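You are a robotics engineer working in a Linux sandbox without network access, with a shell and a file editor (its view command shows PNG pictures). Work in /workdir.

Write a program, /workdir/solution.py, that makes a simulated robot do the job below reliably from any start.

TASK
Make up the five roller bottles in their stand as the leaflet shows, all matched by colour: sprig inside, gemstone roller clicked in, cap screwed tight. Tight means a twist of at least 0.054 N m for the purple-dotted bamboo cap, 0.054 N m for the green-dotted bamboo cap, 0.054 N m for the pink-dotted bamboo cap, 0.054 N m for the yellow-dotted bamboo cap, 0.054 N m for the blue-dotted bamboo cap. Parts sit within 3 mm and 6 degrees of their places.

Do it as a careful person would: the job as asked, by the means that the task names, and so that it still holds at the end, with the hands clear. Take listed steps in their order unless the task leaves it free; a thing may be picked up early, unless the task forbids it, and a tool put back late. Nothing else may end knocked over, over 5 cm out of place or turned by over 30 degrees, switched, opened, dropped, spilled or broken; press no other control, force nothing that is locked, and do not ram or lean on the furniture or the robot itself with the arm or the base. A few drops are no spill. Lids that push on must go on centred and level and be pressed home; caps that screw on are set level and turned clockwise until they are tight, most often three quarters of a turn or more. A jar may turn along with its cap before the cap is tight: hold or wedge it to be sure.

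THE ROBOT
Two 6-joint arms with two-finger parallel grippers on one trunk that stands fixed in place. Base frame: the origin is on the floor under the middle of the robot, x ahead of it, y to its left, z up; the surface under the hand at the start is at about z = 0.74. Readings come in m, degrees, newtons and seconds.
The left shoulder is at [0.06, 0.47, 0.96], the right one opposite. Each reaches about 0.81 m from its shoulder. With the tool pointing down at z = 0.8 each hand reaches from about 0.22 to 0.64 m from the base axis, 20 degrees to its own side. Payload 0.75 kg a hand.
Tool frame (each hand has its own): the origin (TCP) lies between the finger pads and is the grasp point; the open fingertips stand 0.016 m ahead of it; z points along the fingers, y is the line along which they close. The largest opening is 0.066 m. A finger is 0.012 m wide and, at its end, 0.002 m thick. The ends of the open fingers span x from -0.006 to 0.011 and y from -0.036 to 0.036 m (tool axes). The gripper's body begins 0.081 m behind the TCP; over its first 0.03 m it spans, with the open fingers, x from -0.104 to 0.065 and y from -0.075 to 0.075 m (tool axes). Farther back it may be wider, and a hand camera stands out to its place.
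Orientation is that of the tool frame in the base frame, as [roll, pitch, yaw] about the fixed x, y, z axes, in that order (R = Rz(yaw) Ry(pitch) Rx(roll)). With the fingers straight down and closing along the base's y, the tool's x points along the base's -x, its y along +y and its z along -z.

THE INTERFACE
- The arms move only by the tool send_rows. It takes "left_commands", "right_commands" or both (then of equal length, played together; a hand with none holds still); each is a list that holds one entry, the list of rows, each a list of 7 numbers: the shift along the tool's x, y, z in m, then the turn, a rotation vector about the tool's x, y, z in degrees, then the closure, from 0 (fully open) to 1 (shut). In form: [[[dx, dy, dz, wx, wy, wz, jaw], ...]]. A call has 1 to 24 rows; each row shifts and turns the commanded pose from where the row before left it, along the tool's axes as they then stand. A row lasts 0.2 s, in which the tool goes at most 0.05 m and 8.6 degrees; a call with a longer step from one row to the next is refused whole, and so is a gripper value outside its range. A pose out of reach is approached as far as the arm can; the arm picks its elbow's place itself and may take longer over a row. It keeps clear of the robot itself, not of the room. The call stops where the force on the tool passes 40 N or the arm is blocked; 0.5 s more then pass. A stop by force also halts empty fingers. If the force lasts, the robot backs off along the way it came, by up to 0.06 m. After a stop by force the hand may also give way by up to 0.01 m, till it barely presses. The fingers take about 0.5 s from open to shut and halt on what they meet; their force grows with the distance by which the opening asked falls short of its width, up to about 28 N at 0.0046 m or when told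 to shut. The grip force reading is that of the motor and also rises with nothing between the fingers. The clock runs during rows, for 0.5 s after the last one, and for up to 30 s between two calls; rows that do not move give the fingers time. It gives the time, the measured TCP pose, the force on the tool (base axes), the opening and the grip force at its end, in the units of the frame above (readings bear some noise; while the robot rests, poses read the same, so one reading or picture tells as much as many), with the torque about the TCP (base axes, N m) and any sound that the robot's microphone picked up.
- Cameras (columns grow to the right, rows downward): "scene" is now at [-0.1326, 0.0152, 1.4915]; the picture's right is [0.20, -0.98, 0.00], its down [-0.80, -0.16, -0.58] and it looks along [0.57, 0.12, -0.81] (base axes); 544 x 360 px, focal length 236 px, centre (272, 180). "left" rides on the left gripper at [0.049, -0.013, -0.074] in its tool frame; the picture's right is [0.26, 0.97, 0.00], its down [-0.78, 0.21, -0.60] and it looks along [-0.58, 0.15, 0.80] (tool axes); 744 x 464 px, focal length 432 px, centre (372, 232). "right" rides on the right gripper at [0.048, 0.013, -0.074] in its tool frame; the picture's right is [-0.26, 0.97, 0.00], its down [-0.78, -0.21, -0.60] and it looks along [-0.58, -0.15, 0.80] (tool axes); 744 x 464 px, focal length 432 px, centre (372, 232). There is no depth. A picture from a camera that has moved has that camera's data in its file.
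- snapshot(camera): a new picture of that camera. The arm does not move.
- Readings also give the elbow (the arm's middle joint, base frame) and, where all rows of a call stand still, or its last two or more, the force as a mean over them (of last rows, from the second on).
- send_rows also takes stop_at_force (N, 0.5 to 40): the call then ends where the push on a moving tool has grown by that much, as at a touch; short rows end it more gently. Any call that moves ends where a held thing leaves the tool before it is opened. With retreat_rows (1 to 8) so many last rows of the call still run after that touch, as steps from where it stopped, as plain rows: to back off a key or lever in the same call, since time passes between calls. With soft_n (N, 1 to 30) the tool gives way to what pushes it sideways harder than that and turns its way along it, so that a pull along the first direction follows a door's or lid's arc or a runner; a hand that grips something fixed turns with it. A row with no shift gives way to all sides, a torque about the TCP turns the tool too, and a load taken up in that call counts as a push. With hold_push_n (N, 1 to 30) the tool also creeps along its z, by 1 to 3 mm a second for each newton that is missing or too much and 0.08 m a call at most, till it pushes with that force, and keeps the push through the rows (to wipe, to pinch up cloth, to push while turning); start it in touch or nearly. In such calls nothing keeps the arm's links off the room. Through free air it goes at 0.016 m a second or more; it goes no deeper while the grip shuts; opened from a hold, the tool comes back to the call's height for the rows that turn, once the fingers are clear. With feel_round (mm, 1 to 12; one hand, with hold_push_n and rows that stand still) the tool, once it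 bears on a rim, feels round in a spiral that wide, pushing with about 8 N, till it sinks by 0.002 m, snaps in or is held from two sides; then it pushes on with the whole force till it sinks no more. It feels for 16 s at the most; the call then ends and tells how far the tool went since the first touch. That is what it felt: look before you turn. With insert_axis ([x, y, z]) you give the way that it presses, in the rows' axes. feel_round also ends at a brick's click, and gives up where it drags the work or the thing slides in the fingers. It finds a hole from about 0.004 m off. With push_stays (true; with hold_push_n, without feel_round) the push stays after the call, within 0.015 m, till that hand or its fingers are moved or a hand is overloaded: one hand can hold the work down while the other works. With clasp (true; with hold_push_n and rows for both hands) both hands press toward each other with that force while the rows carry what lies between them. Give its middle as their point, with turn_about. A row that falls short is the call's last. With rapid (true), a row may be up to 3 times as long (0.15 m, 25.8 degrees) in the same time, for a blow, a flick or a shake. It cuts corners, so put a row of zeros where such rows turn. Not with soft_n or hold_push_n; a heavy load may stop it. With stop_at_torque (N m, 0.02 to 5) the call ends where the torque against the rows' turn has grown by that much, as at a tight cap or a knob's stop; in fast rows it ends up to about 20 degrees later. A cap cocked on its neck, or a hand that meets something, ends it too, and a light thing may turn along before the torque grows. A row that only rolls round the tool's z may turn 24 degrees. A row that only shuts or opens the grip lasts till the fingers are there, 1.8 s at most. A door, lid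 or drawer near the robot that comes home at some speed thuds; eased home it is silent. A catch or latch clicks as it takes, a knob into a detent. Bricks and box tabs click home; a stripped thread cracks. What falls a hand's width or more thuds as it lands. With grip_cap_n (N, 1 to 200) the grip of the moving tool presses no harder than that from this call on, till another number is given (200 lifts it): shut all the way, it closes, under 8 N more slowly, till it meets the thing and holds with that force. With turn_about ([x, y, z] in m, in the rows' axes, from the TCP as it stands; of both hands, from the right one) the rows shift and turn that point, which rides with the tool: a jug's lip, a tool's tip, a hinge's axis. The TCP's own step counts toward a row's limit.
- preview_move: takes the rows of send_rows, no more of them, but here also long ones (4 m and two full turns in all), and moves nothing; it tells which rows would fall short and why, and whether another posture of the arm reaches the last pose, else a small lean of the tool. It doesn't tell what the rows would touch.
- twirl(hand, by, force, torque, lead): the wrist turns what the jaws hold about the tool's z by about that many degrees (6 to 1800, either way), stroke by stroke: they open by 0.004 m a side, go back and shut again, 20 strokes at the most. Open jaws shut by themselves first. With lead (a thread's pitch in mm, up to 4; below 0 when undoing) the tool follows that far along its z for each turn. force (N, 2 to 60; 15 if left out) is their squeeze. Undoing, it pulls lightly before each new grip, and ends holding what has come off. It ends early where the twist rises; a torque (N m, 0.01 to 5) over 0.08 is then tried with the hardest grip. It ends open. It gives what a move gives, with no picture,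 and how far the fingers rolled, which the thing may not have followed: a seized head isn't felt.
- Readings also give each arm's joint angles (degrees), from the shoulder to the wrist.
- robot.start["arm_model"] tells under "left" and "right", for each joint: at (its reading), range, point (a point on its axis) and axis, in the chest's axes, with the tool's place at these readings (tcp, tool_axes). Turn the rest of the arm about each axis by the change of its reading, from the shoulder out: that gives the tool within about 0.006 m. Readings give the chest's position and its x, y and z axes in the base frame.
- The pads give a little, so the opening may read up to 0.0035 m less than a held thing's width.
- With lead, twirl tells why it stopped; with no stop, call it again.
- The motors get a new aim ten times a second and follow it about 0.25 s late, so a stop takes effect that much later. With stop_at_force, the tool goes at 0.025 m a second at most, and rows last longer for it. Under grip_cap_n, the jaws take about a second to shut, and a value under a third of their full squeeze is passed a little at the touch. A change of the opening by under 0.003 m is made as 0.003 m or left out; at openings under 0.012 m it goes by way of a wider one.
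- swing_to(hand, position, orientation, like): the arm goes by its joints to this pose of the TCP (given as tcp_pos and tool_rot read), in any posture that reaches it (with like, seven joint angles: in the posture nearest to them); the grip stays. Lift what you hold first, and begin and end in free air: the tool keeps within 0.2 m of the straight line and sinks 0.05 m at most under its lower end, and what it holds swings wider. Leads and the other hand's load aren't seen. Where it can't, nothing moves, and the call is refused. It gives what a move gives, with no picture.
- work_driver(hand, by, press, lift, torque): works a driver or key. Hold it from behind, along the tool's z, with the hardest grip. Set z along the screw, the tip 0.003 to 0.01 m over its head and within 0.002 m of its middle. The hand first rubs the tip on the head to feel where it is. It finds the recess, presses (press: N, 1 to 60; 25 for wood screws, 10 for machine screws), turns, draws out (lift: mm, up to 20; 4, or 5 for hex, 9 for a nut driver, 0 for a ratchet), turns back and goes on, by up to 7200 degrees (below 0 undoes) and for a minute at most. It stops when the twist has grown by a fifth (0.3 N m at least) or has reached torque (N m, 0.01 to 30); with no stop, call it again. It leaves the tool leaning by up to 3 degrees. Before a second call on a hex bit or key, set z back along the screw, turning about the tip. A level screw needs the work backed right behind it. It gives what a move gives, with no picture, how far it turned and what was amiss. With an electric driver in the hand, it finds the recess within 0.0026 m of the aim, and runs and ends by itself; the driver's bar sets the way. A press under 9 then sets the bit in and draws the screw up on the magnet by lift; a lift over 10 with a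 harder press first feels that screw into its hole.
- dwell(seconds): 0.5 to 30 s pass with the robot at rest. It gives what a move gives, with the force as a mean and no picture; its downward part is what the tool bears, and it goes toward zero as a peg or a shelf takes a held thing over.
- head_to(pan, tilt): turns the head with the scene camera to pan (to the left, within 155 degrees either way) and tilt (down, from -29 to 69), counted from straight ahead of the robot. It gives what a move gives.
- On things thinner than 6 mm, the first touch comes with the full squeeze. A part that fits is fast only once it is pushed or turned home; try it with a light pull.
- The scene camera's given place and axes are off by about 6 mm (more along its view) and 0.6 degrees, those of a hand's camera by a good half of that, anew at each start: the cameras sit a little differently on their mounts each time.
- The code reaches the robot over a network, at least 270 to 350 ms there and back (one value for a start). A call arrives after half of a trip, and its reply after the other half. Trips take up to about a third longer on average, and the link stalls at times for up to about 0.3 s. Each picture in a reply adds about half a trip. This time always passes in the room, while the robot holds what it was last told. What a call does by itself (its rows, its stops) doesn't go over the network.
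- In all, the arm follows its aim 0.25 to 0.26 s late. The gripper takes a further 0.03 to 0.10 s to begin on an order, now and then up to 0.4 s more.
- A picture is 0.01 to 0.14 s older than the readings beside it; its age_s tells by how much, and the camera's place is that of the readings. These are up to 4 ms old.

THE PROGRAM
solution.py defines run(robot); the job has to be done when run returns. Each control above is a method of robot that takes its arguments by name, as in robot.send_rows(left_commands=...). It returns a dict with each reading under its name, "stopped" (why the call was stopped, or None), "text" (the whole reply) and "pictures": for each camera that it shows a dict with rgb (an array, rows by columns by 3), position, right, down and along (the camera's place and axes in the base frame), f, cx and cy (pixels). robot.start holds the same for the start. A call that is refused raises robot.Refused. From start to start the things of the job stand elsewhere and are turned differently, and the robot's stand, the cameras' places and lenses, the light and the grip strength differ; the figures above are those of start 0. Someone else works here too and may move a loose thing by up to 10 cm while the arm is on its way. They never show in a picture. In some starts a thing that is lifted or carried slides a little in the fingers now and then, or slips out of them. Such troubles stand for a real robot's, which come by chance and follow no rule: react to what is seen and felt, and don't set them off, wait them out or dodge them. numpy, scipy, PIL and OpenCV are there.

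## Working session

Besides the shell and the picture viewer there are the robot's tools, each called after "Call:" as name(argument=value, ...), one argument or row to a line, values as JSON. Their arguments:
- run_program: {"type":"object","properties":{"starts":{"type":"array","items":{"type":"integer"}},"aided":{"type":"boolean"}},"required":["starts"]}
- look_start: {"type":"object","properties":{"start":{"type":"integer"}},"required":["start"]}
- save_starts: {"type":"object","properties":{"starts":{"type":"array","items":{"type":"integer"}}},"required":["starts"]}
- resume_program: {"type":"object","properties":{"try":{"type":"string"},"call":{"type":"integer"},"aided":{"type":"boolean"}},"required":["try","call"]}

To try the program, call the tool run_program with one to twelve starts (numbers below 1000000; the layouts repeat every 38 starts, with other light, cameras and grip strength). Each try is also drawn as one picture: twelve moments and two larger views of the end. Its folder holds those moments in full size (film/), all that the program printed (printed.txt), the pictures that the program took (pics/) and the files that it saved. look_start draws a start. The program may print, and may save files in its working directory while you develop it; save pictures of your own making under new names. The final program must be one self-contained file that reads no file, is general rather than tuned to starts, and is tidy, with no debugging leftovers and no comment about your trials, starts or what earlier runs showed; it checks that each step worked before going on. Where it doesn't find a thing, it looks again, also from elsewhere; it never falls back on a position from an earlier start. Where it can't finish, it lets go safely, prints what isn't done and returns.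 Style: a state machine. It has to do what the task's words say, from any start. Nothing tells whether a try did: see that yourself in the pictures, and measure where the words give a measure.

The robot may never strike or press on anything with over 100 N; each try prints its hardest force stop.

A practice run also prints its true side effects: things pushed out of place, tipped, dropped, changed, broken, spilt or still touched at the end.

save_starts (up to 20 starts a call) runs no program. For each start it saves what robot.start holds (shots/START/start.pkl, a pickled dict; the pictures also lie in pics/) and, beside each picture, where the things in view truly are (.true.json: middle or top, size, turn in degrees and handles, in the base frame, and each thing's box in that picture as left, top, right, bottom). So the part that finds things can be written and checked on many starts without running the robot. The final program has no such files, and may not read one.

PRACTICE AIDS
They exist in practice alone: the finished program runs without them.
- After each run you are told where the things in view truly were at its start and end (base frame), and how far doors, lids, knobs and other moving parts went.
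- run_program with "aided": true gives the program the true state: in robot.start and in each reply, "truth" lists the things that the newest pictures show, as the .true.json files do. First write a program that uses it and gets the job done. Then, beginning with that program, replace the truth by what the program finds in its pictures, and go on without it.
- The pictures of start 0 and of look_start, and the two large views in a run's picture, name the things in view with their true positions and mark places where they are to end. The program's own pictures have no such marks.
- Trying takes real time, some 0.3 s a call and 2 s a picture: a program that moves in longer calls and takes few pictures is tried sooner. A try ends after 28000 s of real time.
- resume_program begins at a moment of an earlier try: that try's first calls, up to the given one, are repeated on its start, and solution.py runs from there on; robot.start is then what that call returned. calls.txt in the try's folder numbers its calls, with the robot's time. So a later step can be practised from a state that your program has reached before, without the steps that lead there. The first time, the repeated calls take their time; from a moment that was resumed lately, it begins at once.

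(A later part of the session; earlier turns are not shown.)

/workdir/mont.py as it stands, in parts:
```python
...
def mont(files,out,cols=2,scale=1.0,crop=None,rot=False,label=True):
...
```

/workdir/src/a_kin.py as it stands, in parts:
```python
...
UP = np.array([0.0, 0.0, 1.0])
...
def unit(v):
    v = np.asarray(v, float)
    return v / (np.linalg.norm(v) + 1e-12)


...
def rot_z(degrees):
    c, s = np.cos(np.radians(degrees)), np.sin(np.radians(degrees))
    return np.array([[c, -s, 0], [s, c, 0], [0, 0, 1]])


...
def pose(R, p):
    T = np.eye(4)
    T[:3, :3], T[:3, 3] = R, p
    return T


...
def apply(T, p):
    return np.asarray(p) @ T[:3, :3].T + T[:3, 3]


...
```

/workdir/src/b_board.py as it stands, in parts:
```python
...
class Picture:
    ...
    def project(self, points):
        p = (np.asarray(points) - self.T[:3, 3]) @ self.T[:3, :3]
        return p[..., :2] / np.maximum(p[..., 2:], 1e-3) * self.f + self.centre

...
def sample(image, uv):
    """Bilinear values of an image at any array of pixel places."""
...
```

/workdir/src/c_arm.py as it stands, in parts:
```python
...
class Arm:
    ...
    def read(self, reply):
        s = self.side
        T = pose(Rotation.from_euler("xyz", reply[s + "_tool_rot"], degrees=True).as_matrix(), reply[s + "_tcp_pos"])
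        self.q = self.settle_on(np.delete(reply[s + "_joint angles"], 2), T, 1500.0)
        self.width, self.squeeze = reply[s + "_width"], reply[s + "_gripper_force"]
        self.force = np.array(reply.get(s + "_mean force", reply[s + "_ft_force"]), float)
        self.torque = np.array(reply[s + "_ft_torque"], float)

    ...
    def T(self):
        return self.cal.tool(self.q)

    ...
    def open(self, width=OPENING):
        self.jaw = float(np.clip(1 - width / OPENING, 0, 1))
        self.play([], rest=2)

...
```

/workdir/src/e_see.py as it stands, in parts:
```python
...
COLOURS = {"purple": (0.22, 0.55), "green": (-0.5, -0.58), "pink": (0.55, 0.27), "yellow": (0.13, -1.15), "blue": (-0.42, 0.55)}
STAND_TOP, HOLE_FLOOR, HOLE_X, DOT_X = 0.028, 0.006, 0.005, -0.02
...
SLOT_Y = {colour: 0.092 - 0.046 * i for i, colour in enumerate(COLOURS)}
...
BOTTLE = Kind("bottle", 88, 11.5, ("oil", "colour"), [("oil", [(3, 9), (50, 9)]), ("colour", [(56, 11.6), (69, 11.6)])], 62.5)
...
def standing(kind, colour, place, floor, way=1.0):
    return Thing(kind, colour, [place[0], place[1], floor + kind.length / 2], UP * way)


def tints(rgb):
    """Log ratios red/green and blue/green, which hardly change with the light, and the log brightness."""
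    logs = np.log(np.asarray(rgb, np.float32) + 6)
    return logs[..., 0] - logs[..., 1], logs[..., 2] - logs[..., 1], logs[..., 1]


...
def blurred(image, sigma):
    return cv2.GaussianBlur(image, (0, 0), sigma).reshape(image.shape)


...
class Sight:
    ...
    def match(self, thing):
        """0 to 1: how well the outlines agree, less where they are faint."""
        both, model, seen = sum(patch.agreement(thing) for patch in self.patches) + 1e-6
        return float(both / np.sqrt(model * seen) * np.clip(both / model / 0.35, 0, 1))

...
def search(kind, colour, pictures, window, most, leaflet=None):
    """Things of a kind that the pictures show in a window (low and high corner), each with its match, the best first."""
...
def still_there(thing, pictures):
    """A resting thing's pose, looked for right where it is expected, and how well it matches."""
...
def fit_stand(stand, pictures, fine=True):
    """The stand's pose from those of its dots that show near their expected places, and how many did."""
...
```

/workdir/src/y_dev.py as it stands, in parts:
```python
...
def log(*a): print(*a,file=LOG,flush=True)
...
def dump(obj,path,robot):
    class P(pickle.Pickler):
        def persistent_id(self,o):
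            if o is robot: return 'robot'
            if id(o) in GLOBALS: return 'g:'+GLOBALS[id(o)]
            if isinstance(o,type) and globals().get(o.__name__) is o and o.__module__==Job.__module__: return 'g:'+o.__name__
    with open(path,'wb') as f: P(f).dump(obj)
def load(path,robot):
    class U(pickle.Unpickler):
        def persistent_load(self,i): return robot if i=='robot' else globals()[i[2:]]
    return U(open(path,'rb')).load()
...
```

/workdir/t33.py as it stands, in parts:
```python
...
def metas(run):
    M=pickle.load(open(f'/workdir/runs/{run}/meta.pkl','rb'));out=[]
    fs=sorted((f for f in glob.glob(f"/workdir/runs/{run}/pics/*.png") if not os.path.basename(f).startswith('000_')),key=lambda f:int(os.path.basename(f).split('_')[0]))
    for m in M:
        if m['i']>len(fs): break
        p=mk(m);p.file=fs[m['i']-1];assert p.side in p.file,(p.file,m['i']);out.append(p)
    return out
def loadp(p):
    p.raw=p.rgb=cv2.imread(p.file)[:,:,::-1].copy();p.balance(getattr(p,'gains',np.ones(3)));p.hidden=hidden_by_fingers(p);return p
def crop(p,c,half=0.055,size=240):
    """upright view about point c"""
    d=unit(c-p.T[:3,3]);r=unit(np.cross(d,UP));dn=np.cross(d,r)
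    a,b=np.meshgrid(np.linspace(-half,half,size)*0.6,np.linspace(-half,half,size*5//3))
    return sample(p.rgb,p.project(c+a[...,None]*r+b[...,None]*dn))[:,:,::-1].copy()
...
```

```bash
cd /workdir && cat > t47.py <<'E'
from t33 import *
rows=[]
for run in ('031_start0','031_start3','031_start5','031_start10'):
    M=metas(run)
    for kind in('bottle','sprig'):
      for col in COLOURS:
        c=[p for p in M if p.thing and p.thing[0]==kind and p.thing[1]==col and p.state=='VERIFY']
        if not c: rows.append(np.zeros((200,120,3),np.uint8));continue
        p=loadp(c[-1]);im=crop(p,apply(p.stand,[HOLE_X,SLOT_Y[col],0.055]),0.035,120);rows.append(im)
mont(rows,'v/a.png',10)
E
python t47.py
```

```text
(no output)
```

View /workdir/v/a.png

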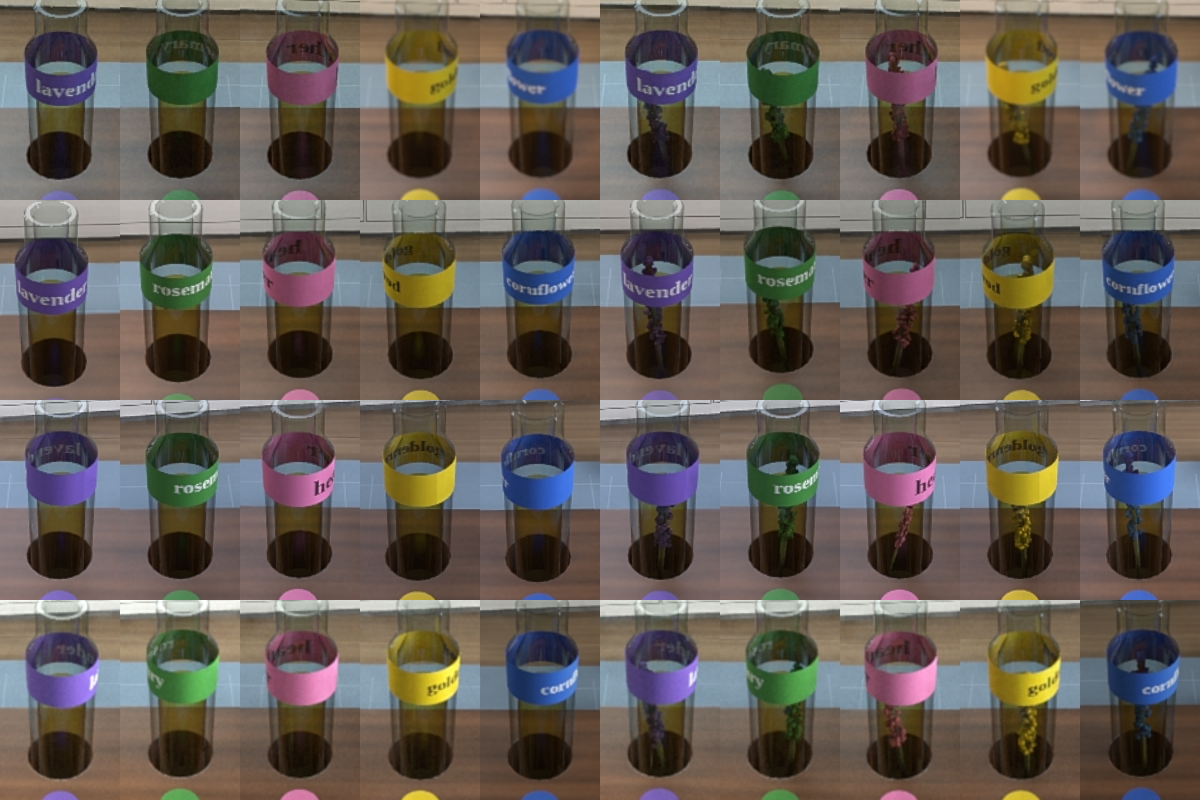

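```bash
cd /workdir && cat >> src/e_see.py <<'E'


def sprig_inside(bottle, picture):
    """How clearly something slender stands out in the oil under a bottle's band."""
    sideways = unit(np.cross(bottle.centre - picture.T[:3, 3], UP))
    u, z = np.meshgrid(np.arange(-0.011, 0.0111, 0.0005), np.arange(0.02, 0.04, 0.0005))
    strip = sample(picture.rgb, picture.project(bottle.foot + u[..., None] * sideways + z[..., None] * UP))
    red, _, light = tints(cv2.GaussianBlur(strip.astype(np.float32), (0, 0), 1.2, sigmaY=2.0) + 8)
    image = np.stack([red, 0.5 * light], -1)
    ridge = ((image[:, 8:-8] - image[:, :-16]) * (image[:, 8:-8] - image[:, 16:])).sum(-1)
    return float(np.median(np.sqrt(np.clip(ridge, 0, None)).max(1)))
E
cat > t48.py <<'E'
from t33 import *
R={'bottle':[],'sprig':[],'roller':[],'cap':[]}
for run in sorted(os.path.basename(d) for d in glob.glob('runs/031_start*')):
    for p in metas(run):
        if p.thing and p.state=='VERIFY' and p.stand is not None:
            col=p.thing[1];loadp(p);b=standing(BOTTLE,col,apply(p.stand,[HOLE_X,SLOT_Y[col],0]),HOLE_FLOOR);b2,m=still_there(b,[p])
            if m>0.3: R[p.thing[0]].append((round(sprig_inside(b2,p),3),run[9:],col,p.n,round(m,2)))
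for k,v in R.items(): v.sort();print(k,len(v),v[:5],v[len(v)//2][0],v[-4:],'bottle match min',sorted(x[4] for x in v)[:5])
E
python t48.py
```

```text
bottle 45 [(0.08, '5', 'purple', 297, 0.61), (0.083, '9', 'purple', 325, 0.64), (0.084, '10', 'blue', 109, 0.57), (0.089, '9', 'blue', 103, 0.63), (0.09, '3', 'purple', 401, 0.59)] 0.113 [(0.203, '2', 'green', 331, 0.62), (0.211, '4', 'green', 242, 0.63), (0.219, '3', 'green', 287, 0.53), (0.235, '7', 'blue', 109, 0.57)] bottle match min [0.53, 0.54, 0.55, 0.55, 0.55]
sprig 45 [(0.196, '9', 'purple', 597, 0.61), (0.201, '2', 'yellow', 473, 0.54), (0.209, '6', 'pink', 342, 0.59), (0.218, '4', 'pink', 448, 0.61), (0.219, '2', 'pink', 520, 0.62)] 0.289 [(0.419, '10', 'blue', 481, 0.5), (0.422, '3', 'green', 450, 0.55), (0.422, '6', 'green', 382, 0.54), (0.447, '5', 'blue', 516, 0.58)] bottle match min [0.5, 0.51, 0.53, 0.53, 0.54]
roller 45 [(0.17, '2', 'purple', 1214, 0.59), (0.198, '0', 'yellow', 743, 0.56), (0.209, '4', 'pink', 835, 0.63), (0.223, '6', 'pink', 1188, 0.6), (0.224, '4', 'purple', 997, 0.62)] 0.289 [(0.427, '3', 'green', 720, 0.46), (0.448, '10', 'blue', 802, 0.52), (0.459, '9', 'green', 951, 0.57), (0.475, '5', 'blue', 851, 0.55)] bottle match min [0.41, 0.46, 0.49, 0.52, 0.54]
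cap 39 [(0.147, '0', 'yellow', 1529, 0.58), (0.208, '9', 'yellow', 1368, 0.6), (0.212, '2', 'pink', 1747, 0.64), (0.213, '4', 'pink', 1304, 0.64), (0.22, '2', 'purple', 2243, 0.59)] 0.313 [(0.421, '3', 'green', 1035, 0.56), (0.447, '10', 'blue', 1683, 0.54), (0.45, '9', 'green', 1662, 0.57), (0.455, '5', 'blue', 1440, 0.55)] bottle match min [0.52, 0.54, 0.55, 0.55, 0.55]
```

```bash
cd /workdir && cat > t49.py <<'E'
from t33 import *
S=[]
for run in sorted(os.path.basename(d) for d in glob.glob('runs/031_start*')):
    for p in metas(run):
        if p.thing and p.state=='VERIFY' and p.stand is not None:
            col=p.thing[1];loadp(p);b=standing(BOTTLE,col,apply(p.stand,[HOLE_X,SLOT_Y[col],0]),HOLE_FLOOR);b2,m=still_there(b,[p])
            sideways = unit(np.cross(b2.centre - p.T[:3, 3], UP))
            u, z = np.meshgrid(np.arange(-0.013, 0.0131, 0.0005), np.arange(0.055, 0.005, -0.0005))
            strip = sample(p.rgb, p.project(b2.foot + u[..., None] * sideways + z[..., None] * UP))
            S.append((p.thing[0]!='bottle',sprig_inside(b2,p),run[9:],col,strip,unit(p.T[:3,3]-b2.centre)[2]))
pickle.dump(S,open('v/strips.pkl','wb'))
n=sorted([s for s in S if not s[0]],key=lambda s:-s[1])[:10];q=sorted([s for s in S if s[0]],key=lambda s:s[1])[:10]
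mont([cv2.resize(np.clip(s[4][:,:,::-1]*1.8,0,255).astype(np.uint8),None,fx=2,fy=2) for s in n+q],'v/a.png',10)
print(np.percentile([s[5] for s in S],[0,10,50,90,100]))
E
python t49.py
```

```text
[0.66 0.66 0.67 0.68 0.83]
```

View /workdir/v/a.png

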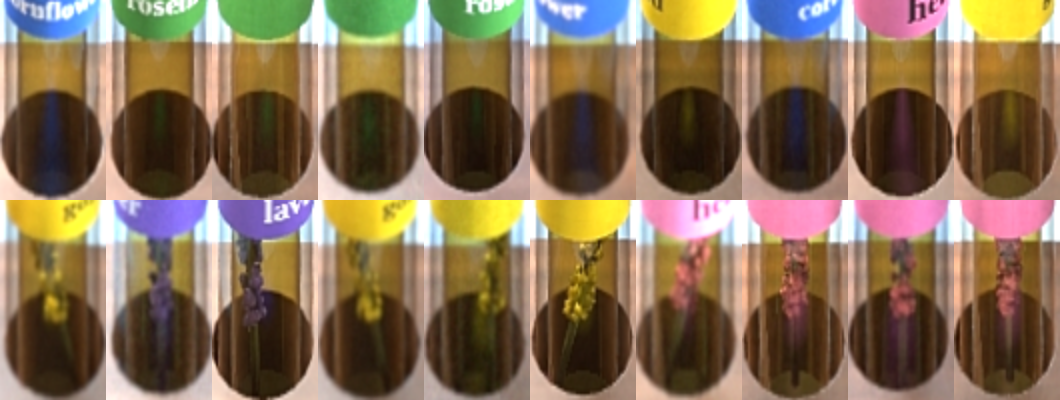

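```bash
cd /workdir && cat > t50.py <<'E'
from dev import *
S=pickle.load(open('v/strips.pkl','rb'))
def f(strip,z0,z1,w,mode):
    rows=slice(int((0.055-z1)/0.0005),int((0.055-z0)/0.0005));im=np.log(cv2.GaussianBlur(strip.astype(np.float32),(0,0),1.2)+14)[rows,26-w:27+w]
    if mode==0: d=np.linalg.norm(im-np.median(im,1,keepdims=True),axis=-1);return np.median(d.max(1))
    if mode==1: return np.median(np.linalg.norm(im.std(1),axis=-1))
    if mode==2: im=im-np.median(im,1,keepdims=True);return np.median(np.linalg.norm(im[...,:2],axis=-1).max(1))
    if mode==3: c=np.stack([im[...,0]-im[...,1],0.5*im[...,1],0.5*(im[...,2]-im[...,1])],-1);return np.median(np.linalg.norm(np.ptp(c,axis=1),axis=-1))
for z0,z1 in((0.034,0.043),(0.032,0.045),(0.035,0.041)):
  for w in(10,12,14):
    o=[]
    for mode in range(4):
        n=sorted(f(s[4],z0,z1,w,mode) for s in S if not s[0]);p=sorted(f(s[4],z0,z1,w,mode) for s in S if s[0])
        o.append('neg %.2f %.2f pos %.2f %.2f %.2f'%(np.median(n),n[-1],p[0],p[3],np.median(p)))
    print(z0,z1,w,' | '.join(o))
E
python t50.py
```

```text
0.034 0.043 10 neg 0.21 0.33 pos 0.22 0.29 0.55 | neg 0.10 0.17 pos 0.14 0.16 0.32 | neg 0.10 0.19 pos 0.17 0.23 0.48 | neg 0.13 0.21 pos 0.22 0.25 0.49
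0.034 0.043 12 neg 0.25 0.41 pos 0.24 0.34 0.60 | neg 0.12 0.19 pos 0.13 0.17 0.32 | neg 0.14 0.22 pos 0.17 0.23 0.55 | neg 0.15 0.26 pos 0.24 0.26 0.50
0.034 0.043 14 neg 0.28 0.47 pos 0.26 0.33 0.63 | neg 0.13 0.20 pos 0.14 0.17 0.31 | neg 0.22 0.31 pos 0.19 0.23 0.57 | neg 0.20 0.31 pos 0.28 0.30 0.51
0.032 0.045 10 neg 0.23 0.34 pos 0.25 0.32 0.55 | neg 0.11 0.16 pos 0.15 0.16 0.32 | neg 0.10 0.18 pos 0.18 0.23 0.49 | neg 0.15 0.22 pos 0.24 0.28 0.50
0.032 0.045 12 neg 0.27 0.40 pos 0.28 0.34 0.60 | neg 0.13 0.17 pos 0.15 0.19 0.31 | neg 0.14 0.22 pos 0.18 0.23 0.55 | neg 0.17 0.27 pos 0.25 0.28 0.50
0.032 0.045 14 neg 0.29 0.46 pos 0.29 0.34 0.62 | neg 0.14 0.19 pos 0.15 0.18 0.31 | neg 0.22 0.31 pos 0.21 0.23 0.58 | neg 0.20 0.30 pos 0.29 0.30 0.52
0.035 0.041 10 neg 0.19 0.33 pos 0.22 0.30 0.55 | neg 0.09 0.17 pos 0.13 0.16 0.32 | neg 0.09 0.19 pos 0.18 0.20 0.48 | neg 0.12 0.23 pos 0.21 0.23 0.49
0.035 0.041 12 neg 0.23 0.44 pos 0.24 0.31 0.60 | neg 0.11 0.18 pos 0.13 0.15 0.32 | neg 0.14 0.22 pos 0.18 0.20 0.56 | neg 0.14 0.27 pos 0.22 0.24 0.50
0.035 0.041 14 neg 0.28 0.50 pos 0.25 0.31 0.63 | neg 0.13 0.20 pos 0.13 0.15 0.31 | neg 0.22 0.31 pos 0.20 0.22 0.60 | neg 0.19 0.31 pos 0.26 0.28 0.51
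```

```bash
cd /workdir && python - <<'E'
s=open('src/e_see.py').read()
s=s[:s.index('def sprig_inside')]+'''def sprig_inside(bottle, picture):
    """How much the oil under a bottle's band varies from side to side, as it does with a sprig in it."""
    sideways = unit(np.cross(bottle.centre - picture.T[:3, 3], UP))
    u, z = np.meshgrid(np.arange(-0.007, 0.0071, 0.0005), np.arange(0.032, 0.045, 0.0005))
    strip = sample(picture.rgb, picture.project(bottle.foot + u[..., None] * sideways + z[..., None] * UP))
    red, blue, light = tints(blurred(strip.astype(np.float32), 1.2)[:, 4:-4] + 8)
    return float(np.median(np.linalg.norm(np.ptp([red, 0.5 * blue, 0.5 * light], axis=2), axis=0)))
'''
open('src/e_see.py','w').write(s)
E
python t48.py | cut -c1-330
cat > t51.py <<'E'
from t33 import *
import collections
C=collections.Counter();E=[]
for run in sorted(os.path.basename(d) for d in glob.glob('runs/031_start*'))[:7]:
    for p in metas(run):
        if p.thing and p.state=='INSERT' and p.stand is not None and p.held:
            loadp(p);s,n=fit_stand(p.stand,[p],fine=False);C[p.thing[0],n]+=1
            t=p.truth.get('roller bottle stand');col=p.thing[1];h=[HOLE_X,SLOT_Y[col],0]
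            if n and t:
                tr=apply(pose(rot_z(t['yaw']+90),np.array(t['centre'])-p.origin),h)[:2]
                E.append((n,np.linalg.norm(apply(s,h)[:2]-apply(p.stand,h)[:2])*1000,np.linalg.norm(apply(s,h)[:2]-tr)*1000,np.linalg.norm(apply(p.stand,h)[:2]-tr)*1000))
print(sorted(C.items()));E=np.array(E)
for n in range(1,6):
    e=E[E[:,0]==n]
    if len(e): print(n,len(e),np.percentile(e[:,1:],[50,90,100],axis=0).T.round(1).tolist())
E
python t51.py; grep -h "MOVED" runs/031_start*/log.txt | cut -c1-150 | head -40
```

```text
bottle 45 [(0.085, '5', 'yellow', 162, 0.57), (0.088, '9', 'green', 278, 0.55), (0.094, '3', 'green', 287, 0.53), (0.107, '2', 'yellow', 195, 0.55), (0.108, '7', 'yellow', 152, 0.57)] 0.153 [(0.198, '6', 'blue', 117, 0.54), (0.211, '0', 'blue', 110, 0.59), (0.214, '5', 'blue', 109, 0.59), (0.215, '4', 'blue', 114, 0.59)] bottle 
sprig 45 [(0.236, '7', 'yellow', 361, 0.56), (0.259, '0', 'yellow', 396, 0.57), (0.294, '4', 'yellow', 410, 0.56), (0.295, '2', 'yellow', 473, 0.54), (0.299, '3', 'yellow', 590, 0.53)] 0.498 [(0.618, '4', 'blue', 328, 0.58), (0.632, '10', 'blue', 481, 0.5), (0.636, '9', 'blue', 372, 0.59), (0.66, '2', 'blue', 568, 0.58)] bottle 
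roller 45 [(0.258, '0', 'yellow', 743, 0.56), (0.277, '2', 'yellow', 861, 0.57), (0.286, '7', 'yellow', 632, 0.58), (0.314, '10', 'yellow', 675, 0.54), (0.316, '6', 'yellow', 927, 0.57)] 0.498 [(0.618, '3', 'blue', 976, 0.55), (0.623, '6', 'green', 784, 0.41), (0.632, '10', 'blue', 802, 0.52), (0.649, '9', 'blue', 680, 0.57)] bo
cap 39 [(0.262, '0', 'yellow', 1529, 0.58), (0.269, '2', 'yellow', 1312, 0.6), (0.293, '5', 'yellow', 1142, 0.57), (0.293, '9', 'yellow', 1368, 0.6), (0.321, '3', 'yellow', 1727, 0.56)] 0.495 [(0.609, '2', 'blue', 1912, 0.61), (0.612, '3', 'blue', 1886, 0.59), (0.617, '9', 'purple', 1808, 0.6), (0.659, '10', 'blue', 1683, 0.54)]
[(('bottle', 0), 22), (('bottle', 1), 27), (('bottle', 2), 17), (('bottle', 3), 4), (('cap', 0), 2), (('cap', 1), 20), (('cap', 2), 6), (('cap', 3), 6), (('cap', 4), 3), (('roller', 0), 13), (('roller', 1), 15), (('roller', 2), 11), (('sprig', 0), 51), (('sprig', 1), 13), (('sprig', 2), 5), (('sprig', 3), 3)]
1 58 [[0.5, 6.4, 8.4], [0.6, 45.6, 46.5], [0.6, 38.7, 53.5]]
2 24 [[0.6, 0.9, 1.1], [0.6, 1.1, 1.2], [0.5, 1.1, 1.3]]
3 8 [[0.5, 2.0, 2.6], [0.7, 0.8, 0.8], [0.8, 2.7, 3.2]]
563  MOVED heather sprig since 562 [45.0 -4.0 41.0] -> [44.0 2.0 41.0] 9
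1049  MOVED heather sprig since 1003 [45.0 2.0 41.0] -> [46.0 -1.0 41.0] 9
1111  MOVED heather sprig since 1110 [47.0 1.0 41.0] -> [43.0 -1.0 41.0] 9
1166  MOVED heather sprig since 1155 [42.0 0.0 40.0] -> [46.0 -1.0 40.0] 10
1192  MOVED heather sprig since 1191 [46.0 0.0 41.0] -> [44.0 -3.0 41.0] 10
1200  MOVED heather sprig since 1199 [43.0 -2.0 41.0] -> [46.0 -1.0 41.0] 10
1213  MOVED heather sprig since 1203 [42.0 -1.0 41.0] -> [46.0 0.0 41.0] 10
1246  MOVED heather sprig since 1245 [46.0 0.0 41.0] -> [44.0 -3.0 41.0] 8
1290  MOVED heather sprig since 1289 [44.0 -3.0 40.0] -> [43.0 -4.0 43.0] 12
1293  MOVED heather roller bottle since 1292 [43.0 -3.0 53.0] -> [43.0 -1.0 50.0] 1
1301  MOVED heather sprig since 1290 [43.0 -4.0 43.0] -> [45.0 -2.0 41.0] 11
1343  MOVED lavender sprig since 1342 [44.0 92.0 41.0] -> [47.0 92.0 41.0] 11
1368  MOVED rosemary roller bottle since 1367 [46.0 45.0 50.0] -> [46.0 44.0 53.0] 0
1368  MOVED rosemary sprig since 1367 [47.0 46.0 40.0] -> [47.0 45.0 44.0] 11
1369  MOVED rosemary roller bottle since 1368 [46.0 44.0 53.0] -> [46.0 45.0 50.0] 0
1369  MOVED rosemary sprig since 1368 [47.0 45.0 44.0] -> [47.0 45.0 41.0] 12
1411  MOVED rosemary sprig since 1410 [48.0 45.0 40.0] -> [46.0 43.0 41.0] 13
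1665  MOVED lavender sprig since 1664 [48.0 92.0 41.0] -> [49.0 89.0 41.0] 10
1847  MOVED cornflower sprig since 1846 [44.0 -94.0 40.0] -> [41.0 -93.0 40.0] 14
1941  MOVED cornflower sprig since 1940 [41.0 -91.0 40.0] -> [43.0 -94.0 40.0] 14
1982  MOVED cornflower sprig since 1981 [41.0 -94.0 40.0] -> [40.0 -93.0 43.0] 14
1985  MOVED cornflower sprig since 1984 [40.0 -93.0 43.0] -> [40.0 -93.0 40.0] 14
641  MOVED goldenrod sprig since 640 [41.0 -46.0 41.0] -> [45.0 -44.0 41.0] 9
660  MOVED goldenrod sprig since 659 [46.0 -45.0 41.0] -> [45.0 -49.0 41.0] 6
795  MOVED cornflower roller bottle since 794 [44.0 -93.0 50.0] -> [45.0 -91.0 53.0] 0
795  MOVED cornflower sprig since 794 [46.0 -93.0 41.0] -> [46.0 -91.0 44.0] 11
796  MOVED cornflower roller bottle since 795 [45.0 -91.0 53.0] -> [45.0 -91.0 50.0] 0
796  MOVED cornflower sprig since 795 [46.0 -91.0 44.0] -> [46.0 -91.0 41.0] 10
837  MOVED rosemary sprig since 836 [44.0 41.0 41.0] -> [46.0 47.0 41.0] 9
1156  MOVED goldenrod sprig since 1128 [47.0 -46.0 41.0] -> [44.0 -43.0 41.0] 9
1218  MOVED goldenrod roller bottle since 1217 [44.0 -46.0 50.0] -> [45.0 -45.0 53.0] 1
1218  MOVED goldenrod sprig since 1217 [45.0 -45.0 41.0] -> [46.0 -44.0 44.0] 10
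1219  MOVED goldenrod roller bottle since 1218 [45.0 -45.0 53.0] -> [44.0 -45.0 50.0] 0
1219  MOVED goldenrod sprig since 1218 [46.0 -44.0 44.0] -> [46.0 -44.0 41.0] 9
1224  MOVED goldenrod sprig since 1223 [46.0 -44.0 41.0] -> [41.0 -43.0 41.0] 6
1228  MOVED goldenrod sprig since 1227 [42.0 -44.0 41.0] -> [45.0 -45.0 41.0] 9
1237  MOVED goldenrod roller bottle since 1236 [43.0 -47.0 50.0] -> [44.0 -45.0 53.0] 0
1237  MOVED goldenrod sprig since 1236 [44.0 -48.0 41.0] -> [45.0 -47.0 44.0] 10
1238  MOVED goldenrod roller bottle since 1237 [44.0 -45.0 53.0] -> [44.0 -45.0 50.0] 0
1238  MOVED goldenrod sprig since 1237 [45.0 -47.0 44.0] -> [45.0 -47.0 41.0] 10
```

```bash
cd /workdir && cat > mv.py <<'E'
import sys,glob,re,numpy as np
for f in sorted(glob.glob(f'/workdir/runs/{sys.argv[1]}_start*/log.txt')):
    st=''
    for l in open(f):
        if re.match(r'\d+ [A-Z_]+ .*t=\d+',l): st=' '.join(l.split()[1:4])
        m=re.search(r'MOVED (.*) since (\d+) \[(.*)\] -> \[(.*)\]',l)
        if m:
            a,b=(np.array(m.group(i).split(),float) for i in(3,4))
            if np.linalg.norm(a-b)>9: print(f.split('/')[-2],l.split()[0],m.group(1)[:22],'since',m.group(2),a.astype(int),b.astype(int),st)
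E
python mv.py 031 | head -40; grep -h -c TROUBLE runs/031_start*/log.txt; grep -h TROUBLE runs/031_start*/log.txt | cut -c1-90 | sed 's/^[0-9]* *TROUBLE//; s/|.*//' | sort | uniq -c | sort -rn | head -20
```

```text
031_start4 1553 lavender roller bottle since 1552 [44 95 50] [ 44 135  50] INSERT purple cap
031_start4 1553 rosemary roller bottle since 1552 [42 49 50] [43 89 50] INSERT purple cap
031_start4 1553 heather roller bottle since 1552 [42  3 50] [47 47 51] INSERT purple cap
031_start4 1553 heather sprig since 1552 [42  3 40] [46 47 41] INSERT purple cap
031_start4 1553 goldenrod roller bottl since 1552 [ 42 -42  50] [45 -2 50] INSERT purple cap
031_start4 1553 goldenrod sprig since 1552 [ 42 -44  41] [45 -4 41] INSERT purple cap
031_start4 1553 cornflower roller bott since 1552 [ 42 -88  50] [ 45 -48  50] INSERT purple cap
031_start4 1553 roller bottle stand since 1552 [37  4 14] [39 44 14] INSERT purple cap
031_start4 1556 lavender sprig since 1535 [44 95 40] [ 44 135  40] INSERT purple cap
031_start4 1636 cornflower sprig since 1542 [ 40 -86  41] [ 43 -46  41] LOCATE purple cap
031_start4 2258 lavender roller bottle since 2257 [ 44 134  50] [ 45 149  50] INSERT purple cap
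031_start4 2258 rosemary roller bottle since 2257 [44 87 50] [ 46 102  50] INSERT purple cap
031_start4 2258 heather roller bottle since 2257 [43 42 50] [51 61 51] INSERT purple cap
031_start4 2258 heather sprig since 2257 [43 41 40] [49 61 41] INSERT purple cap
031_start4 2258 goldenrod roller bottl since 2257 [45 -3 50] [48 11 50] INSERT purple cap
031_start4 2258 goldenrod sprig since 2257 [45 -5 41] [49 10 41] INSERT purple cap
031_start4 2258 cornflower roller bott since 2257 [ 45 -49  50] [ 49 -34  50] INSERT purple cap
031_start4 2258 roller bottle stand since 2257 [39 42 14] [42 57 14] INSERT purple cap
031_start4 2261 lavender sprig since 2222 [ 44 133  40] [ 45 149  40] INSERT purple cap
031_start4 2320 rosemary sprig since 1535 [44 49 41] [ 48 103  41] SURVEY purple cap
031_start4 2320 cornflower sprig since 2253 [ 43 -47  41] [ 50 -32  41] SURVEY purple cap
031_start8 204 heather roller bottle since 203 [ 85 165  44] [134 141  11] PICK blue bottle
3
6
4
2
12
3
3
8
5
2
     16  the cap isn't tight 
     13  it doesn't go in 
      6  the arm didn't get where it was sent 
      3  out of reach 
      2  the fingers closed on something else 
      2  it isn't where it was 
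      1  too little of the board's grid showed 
      1  the stand doesn't show 
      1  the fingers didn't get round the part 
      1  stopped in row 9 (left hand): the force on the tool passed its limit at 40 N 
      1  stopped in row 5 (left hand): the held thing left the tool; the commanded pose
      1  stopped in row 15 (left hand): the arm was blocked; the commanded pose is no
```

```bash
cd /workdir && for n in 1553 2258; do awk -v n=$n '($1+0>=n-22 && $1+0<=n+4) || f {print}' runs/031_start4/log.txt | grep -v MOVED | cut -c1-210 | head -14; grep -E "^ *($((n-2))|$((n-1))|$n)\b" runs/031_start4/calls.txt | cut -c1-200; done; grep -n "plan" runs/031_start4/log.txt | tail -12 | cut -c1-200
```

```text
1533   stand [37.6 3.7] -0.4 4 ('[37.0 4.0 14.0]', 0.0)
1533   seen green bottle [43.8 49.0 50.0] [ 0.  0. 10.] m 0.46  err [1.8 0.0 -0.0] tilt 0
1533   seen green cap [43.8 48.8 96.6] [ 0.  0. 10.] m 0.62  err [1.8 -0.2 -0.4] tilt 0
1533 LOCATE purple cap t=2658
1536   seen purple cap [-49.2 -69.7 11.5] [-5.5  8.3  0. ] m 0.77  err [-0.2 0.3 0.5] tilt 90
1536 PLAN purple cap t=2663
1536 PICK purple cap t=2663
1543   seen purple cap [-49.2 -69.3 11.5] [-5.6  8.3  0. ] m 0.82  err [-0.2 0.7 0.5] tilt 90
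1543   seen purple cap [-49.2 -69.6 11.5] [-5.6  8.3  0. ] m 0.80  err [-0.2 0.4 0.5] tilt 90
1548   grip w 21.6 f 32.8 miss [0.4 -1.4 0.3]
1549   lifted m 0.84 foot moved [-0.2 -0.0 3.4] turn -7.9 prior  err [0.3 1.3 1.1] tilt 90 w 21.6
1551   lifted m 0.84 foot moved [-0.2 -0.0 -0.2] turn -0.5 prior  err [0.1 0.4 1.1] tilt 89 w 21.6
1551 INSERT purple cap t=2678
1556   held m 0.86 foot moved [0.1 -0.3 0.1] turn -1.0  err [0.5 0.7 0.8] tilt 0 prior  err [0.7 1.2 0.8] tilt 0
1551 2682.0 s snapshot
1552 2684.7 s send_rows
1553 2690.5 s send_rows
2237   seen purple cap [-54.4 -68.5 11.5] [-5.5  8.4  0. ] m 0.80  err [0.6 -0.5 -0.5] tilt 90
2240   seen purple cap [-54.6 -68.3 11.5] [-5.4  8.4  0. ] m 0.82  err [0.4 -0.3 -0.5] tilt 90
2240 PLAN purple cap t=3595
2240 PICK purple cap t=3595
2247   seen purple cap [-54.4 -68.7 11.5] [-5.3  8.5  0. ] m 0.81  err [0.6 -0.7 -0.5] tilt 90
2247   seen purple cap [-54.3 -68.4 11.5] [-5.4  8.4  0. ] m 0.81  err [0.7 -0.4 -0.5] tilt 90
2253   grip w 21.6 f 32.9 miss [0.2 0.7 -0.9]
2254   lifted m 0.85 foot moved [-0.1 0.1 1.5] turn -5.1 prior  err [0.7 -0.4 1.2] tilt 90 w 21.6
2256   lifted m 0.88 foot moved [-0.1 0.1 -0.6] turn -0.9 prior  err [0.2 -0.3 0.4] tilt 89 w 21.6
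2256 INSERT purple cap t=3610
2261   held m 0.76 foot moved [-0.4 -0.5 0.2] turn -0.9  err [0.1 0.6 -0.7] tilt 1 prior  err [0.6 1.3 -0.8] tilt 1
2256 3689.1 s snapshot
2257 3691.9 s send_rows
2258 3697.7 s send_rows
575:  plan ('0.4', 'l38/1+0 q3=111 q5=-31', 'open 33.0', 'l38/1-123 q3=66 q5=78', '[43.3 49.4 102.0]', True)
614:  plan ('0.1', 'l38/1+0 q3=109 q5=-21', 'open 33.0', 'l38/1-131 q3=66 q5=84', '[43.2 95.6 102.0]', True)
653:  plan ('0.2', 'l38/1+0 q3=109 q5=-21', 'open 33.0', 'l38/1-131 q3=66 q5=84', '[43.2 95.6 102.0]', True)
680:  plan ('0.2', 'l38/1+0 q3=109 q5=-21', 'open 33.0', 'l38/1-131 q3=66 q5=84', '[43.2 95.6 102.0]', True)
707:  plan ('0.2', 'l38/1+0 q3=109 q5=-21', 'open 33.0', 'l38/1-131 q3=66 q5=84', '[43.2 95.6 102.0]', True)
734:  plan ('0.1', 'l38/1+0 q3=110 q5=-21', 'open 33.0', 'l38/1-131 q3=66 q5=84', '[43.2 95.6 102.0]', True)
761:  plan ('0.1', 'l38/1+0 q3=110 q5=-21', 'open 33.0', 'l38/1-131 q3=66 q5=84', '[43.2 95.6 102.0]', True)
788:  plan ('0.1', 'l38/1+0 q3=110 q5=-21', 'open 33.0', 'l38/1-131 q3=66 q5=84', '[43.2 95.6 102.0]', True)
815:  plan ('0.1', 'l38/1+0 q3=110 q5=-22', 'open 33.0', 'l38/1-131 q3=66 q5=84', '[43.2 95.6 102.0]', True)
903:  plan ('5.7', 'r143/0+120 q3=64 q5=55', 'open 33.0', 'r143/0+0 q3=111 q5=-24', '[-110.0 -70.0 11.5]', False)
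955:  plan ('3.5', 'r90/1+0 q3=65 q5=63', 'open 33.0', 'r90/1+0 q3=65 q5=63', '[-20.0 -140.0 11.5]', False)
998:  plan ('0.2', 'r38/1+0 q3=73 q5=68', 'open 33.0', 'r38/1+63 q3=65 q5=32', '[49.0 -34.8 102.0]', True)
```

```bash
cd /workdir && cat t36.py; for s in 2 3 5; do awk '/INSERT .* roller/{f=1} /PRESS|VERIFY|RECOVER/{f=0} f && /INSERT|lowered|held|entry/' runs/031_start$s/log.txt | cut -c1-230; done | head -70
```

```text
import re,sys,glob,numpy as np
for f in sorted(glob.glob(f'runs/{sys.argv[1]}_*/log.txt')):
    out={};cur=None
    for l in open(f):
        m=re.match(r'\d+ ([A-Z_]+) (.*) t=',l)
        if m:
            if cur and cur[1]: out.setdefault(cur[0],[]).append(str(cur[1]-(cur[0]=='bottle' and m[1]=='VERIFY'))+('' if m[1] in('PRESS','VERIFY') else 'X'))
            cur=[m[2].split()[1],0] if m[1]=='INSERT' else None
        if cur and 'lowered' in l: cur[1]+=1
    print(f[9:-8],' | '.join(k+' '+' '.join(v) for k,v in out.items()))
680 INSERT yellow roller t=1199
686   held m 0.66 foot moved [-3.4 -0.4 -0.7] turn -5.0  err [-2.2 -0.8 4.2] tilt 1 prior  err [0.3 -0.3 4.9] tilt 1
  entry tilt 0 q3 70 seat err [0.2 0.4]
693   lowered [0.0 0.0] z 97.6 1.9/12.4/1 2.1/3.5/1 1.6/5.3/1 1.0/3.7/1 0.8/3.6/2 0.7/3.6/3 1.0/3.6/7
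700   lowered [1.0 0.7] z 97.2 0.7/11.7/-1 1.0/4.1/1 0.4/3.4/2 0.2/3.4/2 1.6/3.4/3 2.9/3.2/10
707   lowered [-1.0 -0.7] z 91.5 0.8/8.5/-2 1.1/3.4/2 0.2/3.2/3 1.2/3.3/5 0.8/-0.4/2 1.2/-2.5/6
714   lowered [-0.7 1.0] z 96.8 0.8/12.2/1 0.3/3.9/1 0.4/2.9/2 0.5/2.9/2 0.8/3.0/3 1.6/2.8/9
719   lowered [0.7 -1.0] z 97.1 1.3/12.9/-1 1.0/5.8/0 0.7/3.1/3 1.6/3.1/8
729   lowered [0.7 2.3] z 97.1 1.6/11.4/1 0.9/4.8/0 1.1/3.3/2 0.7/3.5/-1 0.5/4.7/-0 1.2/4.8/0 0.4/3.4/2 0.9/3.4/4 0.3/3.1/8
740   lowered [-0.7 -2.3] z 96.6 1.3/11.5/-2 2.3/3.3/-0 1.4/3.8/1 0.9/3.1/-2 1.0/3.5/-0 1.1/4.1/-1 1.2/4.2/-0 0.8/2.9/-0 0.4/2.6/3 2.1/2.6/8
753   lowered [-2.3 0.7] z 96.5 2.2/10.2/1 2.1/3.6/1 1.3/4.4/1 1.0/4.2/-1 0.7/4.2/-1 0.5/4.2/-1 1.7/4.5/0 1.0/5.0/-0 1.5/3.1/0 0.6/3.3/0 0.3/2.6/3 1.1/2.5/8
765   lowered [2.3 -0.7] z 96.9 0.6/12.0/-3 1.4/4.0/0 0.1/3.2/0 0.8/3.3/1 0.8/3.3/1 0.7/3.3/1 0.6/3.3/0 0.6/3.3/1 0.6/3.2/2 0.7/3.2/3 0.5/2.9/8
815 INSERT yellow roller t=1377
820   held m 0.64 foot moved [-2.8 0.7 -0.6] turn -4.2  err [-1.2 0.3 2.3] tilt 1 prior  err [0.8 -0.2 2.9] tilt 1
  entry tilt 0 q3 70 seat err [0.2 0.4]
831   lowered [0.0 0.0] z 95.0 1.0/12.5/1 0.8/5.3/1 1.7/2.4/0 1.0/3.2/1 0.8/2.9/1 0.9/2.9/1 0.8/2.8/1 0.7/2.5/1 0.4/1.4/2 0.9/1.3/4 1.8/1.0/11
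838   lowered [1.0 0.7] z 95.4 0.7/13.3/-2 0.1/6.1/0 0.4/2.8/2 0.3/1.3/2 1.0/1.6/3 2.3/1.4/7
851   lowered [-1.0 -0.7] z 89.2 1.5/12.6/-2 0.5/5.2/1 1.4/2.0/1 0.3/0.8/1 0.2/0.9/0 0.1/-0.4/1 0.1/-0.9/1 0.9/-1.7/1 1.0/-2.2/1 0.9/-4.8/1 3.5/-4.7/4 4.6/-4.8/7
923 INSERT pink roller t=1516
928   held m 0.58 foot moved [1.1 0.7 -0.0] turn 7.8  err [0.7 -0.3 4.5] tilt 1 prior  err [0.2 0.4 4.6] tilt 1
  entry tilt 0 q3 79 seat err [-1.0 0.8]
937   lowered [0.0 0.0] z 91.0 0.7/12.7/-0 0.4/6.3/1 0.8/4.3/1 1.2/2.1/0 1.6/0.6/0 0.3/-0.3/1 0.2/-0.3/-0 0.7/-2.5/1 2.4/-3.0/6
951   lowered [1.0 0.7] z 90.8 1.6/12.5/-1 0.4/5.9/-0 1.5/1.4/-0 0.6/2.9/1 0.9/3.1/1 0.8/1.8/-1 1.0/1.8/0 0.6/1.7/0 0.7/-0.1/0 0.9/-2.0/1 1.1/-2.5/1 1.8/-2.8/3 3.3/-3.2/11
1018 INSERT blue roller t=1635
1023   held m 0.68 foot moved [3.3 -1.3 0.4] turn 12.4  err [1.7 -0.2 0.8] tilt 1 prior  err [0.5 0.1 0.6] tilt 1
  entry tilt 0 q3 67 seat err [1.3 -0.3]
1034   lowered [0.0 0.0] z 93.5 1.3/13.5/-2 1.2/5.7/-1 1.5/3.5/-0 0.3/3.9/-0 0.3/2.5/-0 0.7/1.5/0 0.5/1.3/1 0.3/1.3/1 0.2/0.1/-0 2.5/-0.3/4 3.1/-0.5/9
1044   lowered [1.0 0.7] z 87.3 1.4/10.2/-1 0.8/4.7/1 0.9/2.5/1 0.7/1.3/2 0.8/-0.6/-0 0.7/-0.7/1 0.9/-2.3/1 1.5/-6.5/3 1.9/-6.7/8
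1111 INSERT green roller t=1751
1117   held m 0.68 foot moved [-1.0 -0.9 -0.1] turn -1.8  err [-0.5 0.2 2.4] tilt 1 prior  err [0.2 0.9 2.5] tilt 1
  entry tilt 0 q3 60 seat err [0.1 0.9]
1126   lowered [0.0 0.0] z 88.8 0.3/10.0/1 0.7/4.5/0 0.5/4.1/-0 1.4/0.7/1 2.4/-0.9/0 1.3/-2.6/0 0.4/-4.3/0 1.3/-4.8/4 0.9/-5.2/10
1188 INSERT purple roller t=1860
1192   held m 0.85 foot moved [-0.7 0.6 0.0] turn -0.0  err [0.3 0.2 0.3] tilt 1 prior  err [1.0 -0.3 0.3] tilt 1
  entry tilt 0 q3 65 seat err [-0.7 -0.2]
1203   lowered [0.0 0.0] z 86.9 0.5/12.5/1 0.4/5.5/0 0.1/3.1/1 1.5/2.4/1 0.6/2.0/-1 0.3/0.6/0 0.4/-0.2/1 1.7/-1.0/1 1.6/-2.0/1 0.8/-6.1/3 1.5/-7.1/11
691 INSERT green roller t=1154
697   held m 0.75 foot moved [0.7 -0.6 0.1] turn -1.2  err [-0.5 -0.1 0.4] tilt 0 prior  err [-1.3 0.4 0.3] tilt 0
  entry tilt 0 q3 70 seat err [-0.0 -0.7]
709   lowered [0.0 0.0] z 87.1 0.1/11.8/1 0.6/6.0/0 1.0/1.8/1 0.8/0.9/-0 1.2/0.2/0 1.6/0.2/1 1.6/-0.8/0 1.8/-1.4/2 1.7/-4.7/0 1.9/-5.9/1 2.4/-6.5/3 3.2/-6.9/11
745 INSERT purple roller t=1234
751   held m 0.71 foot moved [0.1 -1.4 0.2] turn 2.6  err [-0.1 0.3 -0.0] tilt 1 prior  err [-0.0 1.3 -0.2] tilt 1
  entry tilt 0 q3 78 seat err [0.2 -0.4]
767   lowered [0.0 0.0] z 87.5 0.5/12.1/-0 2.1/4.4/1 0.8/3.8/-0 0.3/2.7/0 1.1/2.3/1 1.2/3.3/-1 0.6/2.4/-1 0.8/1.6/1 1.1/0.5/0 0.3/-0.9/1 1.5/-3.8/1 1.6/-5.8/2 1.0/-5.7/2 0.4/-6.0/3 2.7/-6.2/5 3.1/-6.5/12
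839 INSERT pink roller t=1335
845   held m 0.71 foot moved [0.7 -0.7 0.0] turn -1.1  err [0.3 0.2 0.2] tilt 1 prior  err [-0.6 0.8 0.2] tilt 1
  entry tilt 0 q3 81 seat err [0.5 -0.8]
860   lowered [0.0 0.0] z 87.8 1.8/11.9/1 0.6/3.9/-0 0.4/3.9/0 0.9/3.5/1 0.8/3.7/0 0.7/3.3/-0 1.4/1.5/-1 0.6/0.8/2 1.0/0.4/0 1.3/-0.8/1 2.3/-0.6/2 2.5/-1.4/2 2.3/-5.0/1 2.9/-5.7/2 4.5/-6.2/6
903 INSERT yellow roller t=1406
908   held m 0.76 foot moved [0.1 -0.4 0.0] turn 0.4  err [0.3 0.6 0.2] tilt 2 prior  err [0.3 1.0 0.1] tilt 2
  entry tilt 0 q3 68 seat err [0.3 -0.5]
920   lowered [0.0 0.0] z 87.1 0.5/11.4/0 0.8/4.2/-0 0.9/4.1/0 0.9/3.4/-0 0.6/3.6/1 0.4/3.0/1 0.6/1.1/0 0.6/-0.7/2 1.0/-2.7/1 0.9/-5.6/1 0.5/-6.1/3 1.6/-6.9/10
948 INSERT blue roller t=1466
952   held m 0.79 foot moved [0.8 0.3 0.0] turn -0.3  err [0.3 0.7 -0.1] tilt 0 (old) prior  err [-0.5 0.4 -0.2] tilt 0 (old)
  entry tilt 0 q3 67 seat err [-0.2 -0.4]
964   lowered [0.0 0.0] z 86.5 0.6/11.9/1 0.5/7.0/1 0.5/3.0/0 0.3/3.0/1 0.5/1.7/1 0.4/0.3/1 0.4/-0.2/2 0.7/-2.5/1 1.1/-5.4/1 1.3/-7.1/2 2.0/-7.2/5 2.5/-7.5/10
666 INSERT yellow roller t=1112
670   held m 0.68 foot moved [-1.4 -0.1 -0.3] turn -1.2  err [-0.3 0.9 -0.2] tilt 0 prior  err [0.9 1.0 0.1] tilt 0
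  entry tilt 0 q3 74 seat err [-0.5 0.4]
680   lowered [0.0 0.0] z 87.3 2.4/11.0/2 0.5/4.4/0 0.7/1.1/0 0.4/-0.0/1 0.5/-0.5/1 0.3/-1.2/0 0.4/-3.6/1 0.9/-6.3/1 1.5/-6.3/3 2.9/-6.7/8
743 INSERT pink roller t=1235
748   held m 0.76 foot moved [-0.4 -0.2 0.0] turn -1.1  err [0.0 1.0 0.7] tilt 2 prior  err [0.2 1.3 0.7] tilt 2
  entry tilt 0 q3 80 seat err [1.1 0.7]
761   lowered [0.0 0.0] z 87.2 1.6/12.3/2 0.4/5.6/2 1.4/2.7/1 0.5/2.2/-0 0.4/1.5/-0 0.4/0.2/1 0.2/-1.3/1 0.4/-1.9/1 0.7/-3.4/1 0.9/-6.0/1 1.4/-6.2/2 2.2/-6.4/4 3.7/-6.8/10
823 INSERT blue roller t=1332
828   held m 0.66 foot moved [1.7 0.2 0.1] turn 7.3  err [0.8 0.1 1.4] tilt 1 prior  err [0.4 0.3 1.4] tilt 1
  entry tilt 0 q3 79 seat err [-0.1 0.5]
838   lowered [0.0 0.0] z 87.7 1.3/12.4/0 1.3/5.8/1 1.2/3.9/1 0.8/1.8/-0 0.9/1.1/0 0.6/-0.4/1 0.3/-3.4/1 0.8/-5.5/1 1.6/-5.9/3 2.9/-6.3/9
907 INSERT green roller t=1424
913   held m 0.72 foot moved [-1.0 -0.1 -0.3] turn 1.8  err [-0.1 0.2 1.7] tilt 0 prior  err [1.2 0.2 2.0] tilt 0
```

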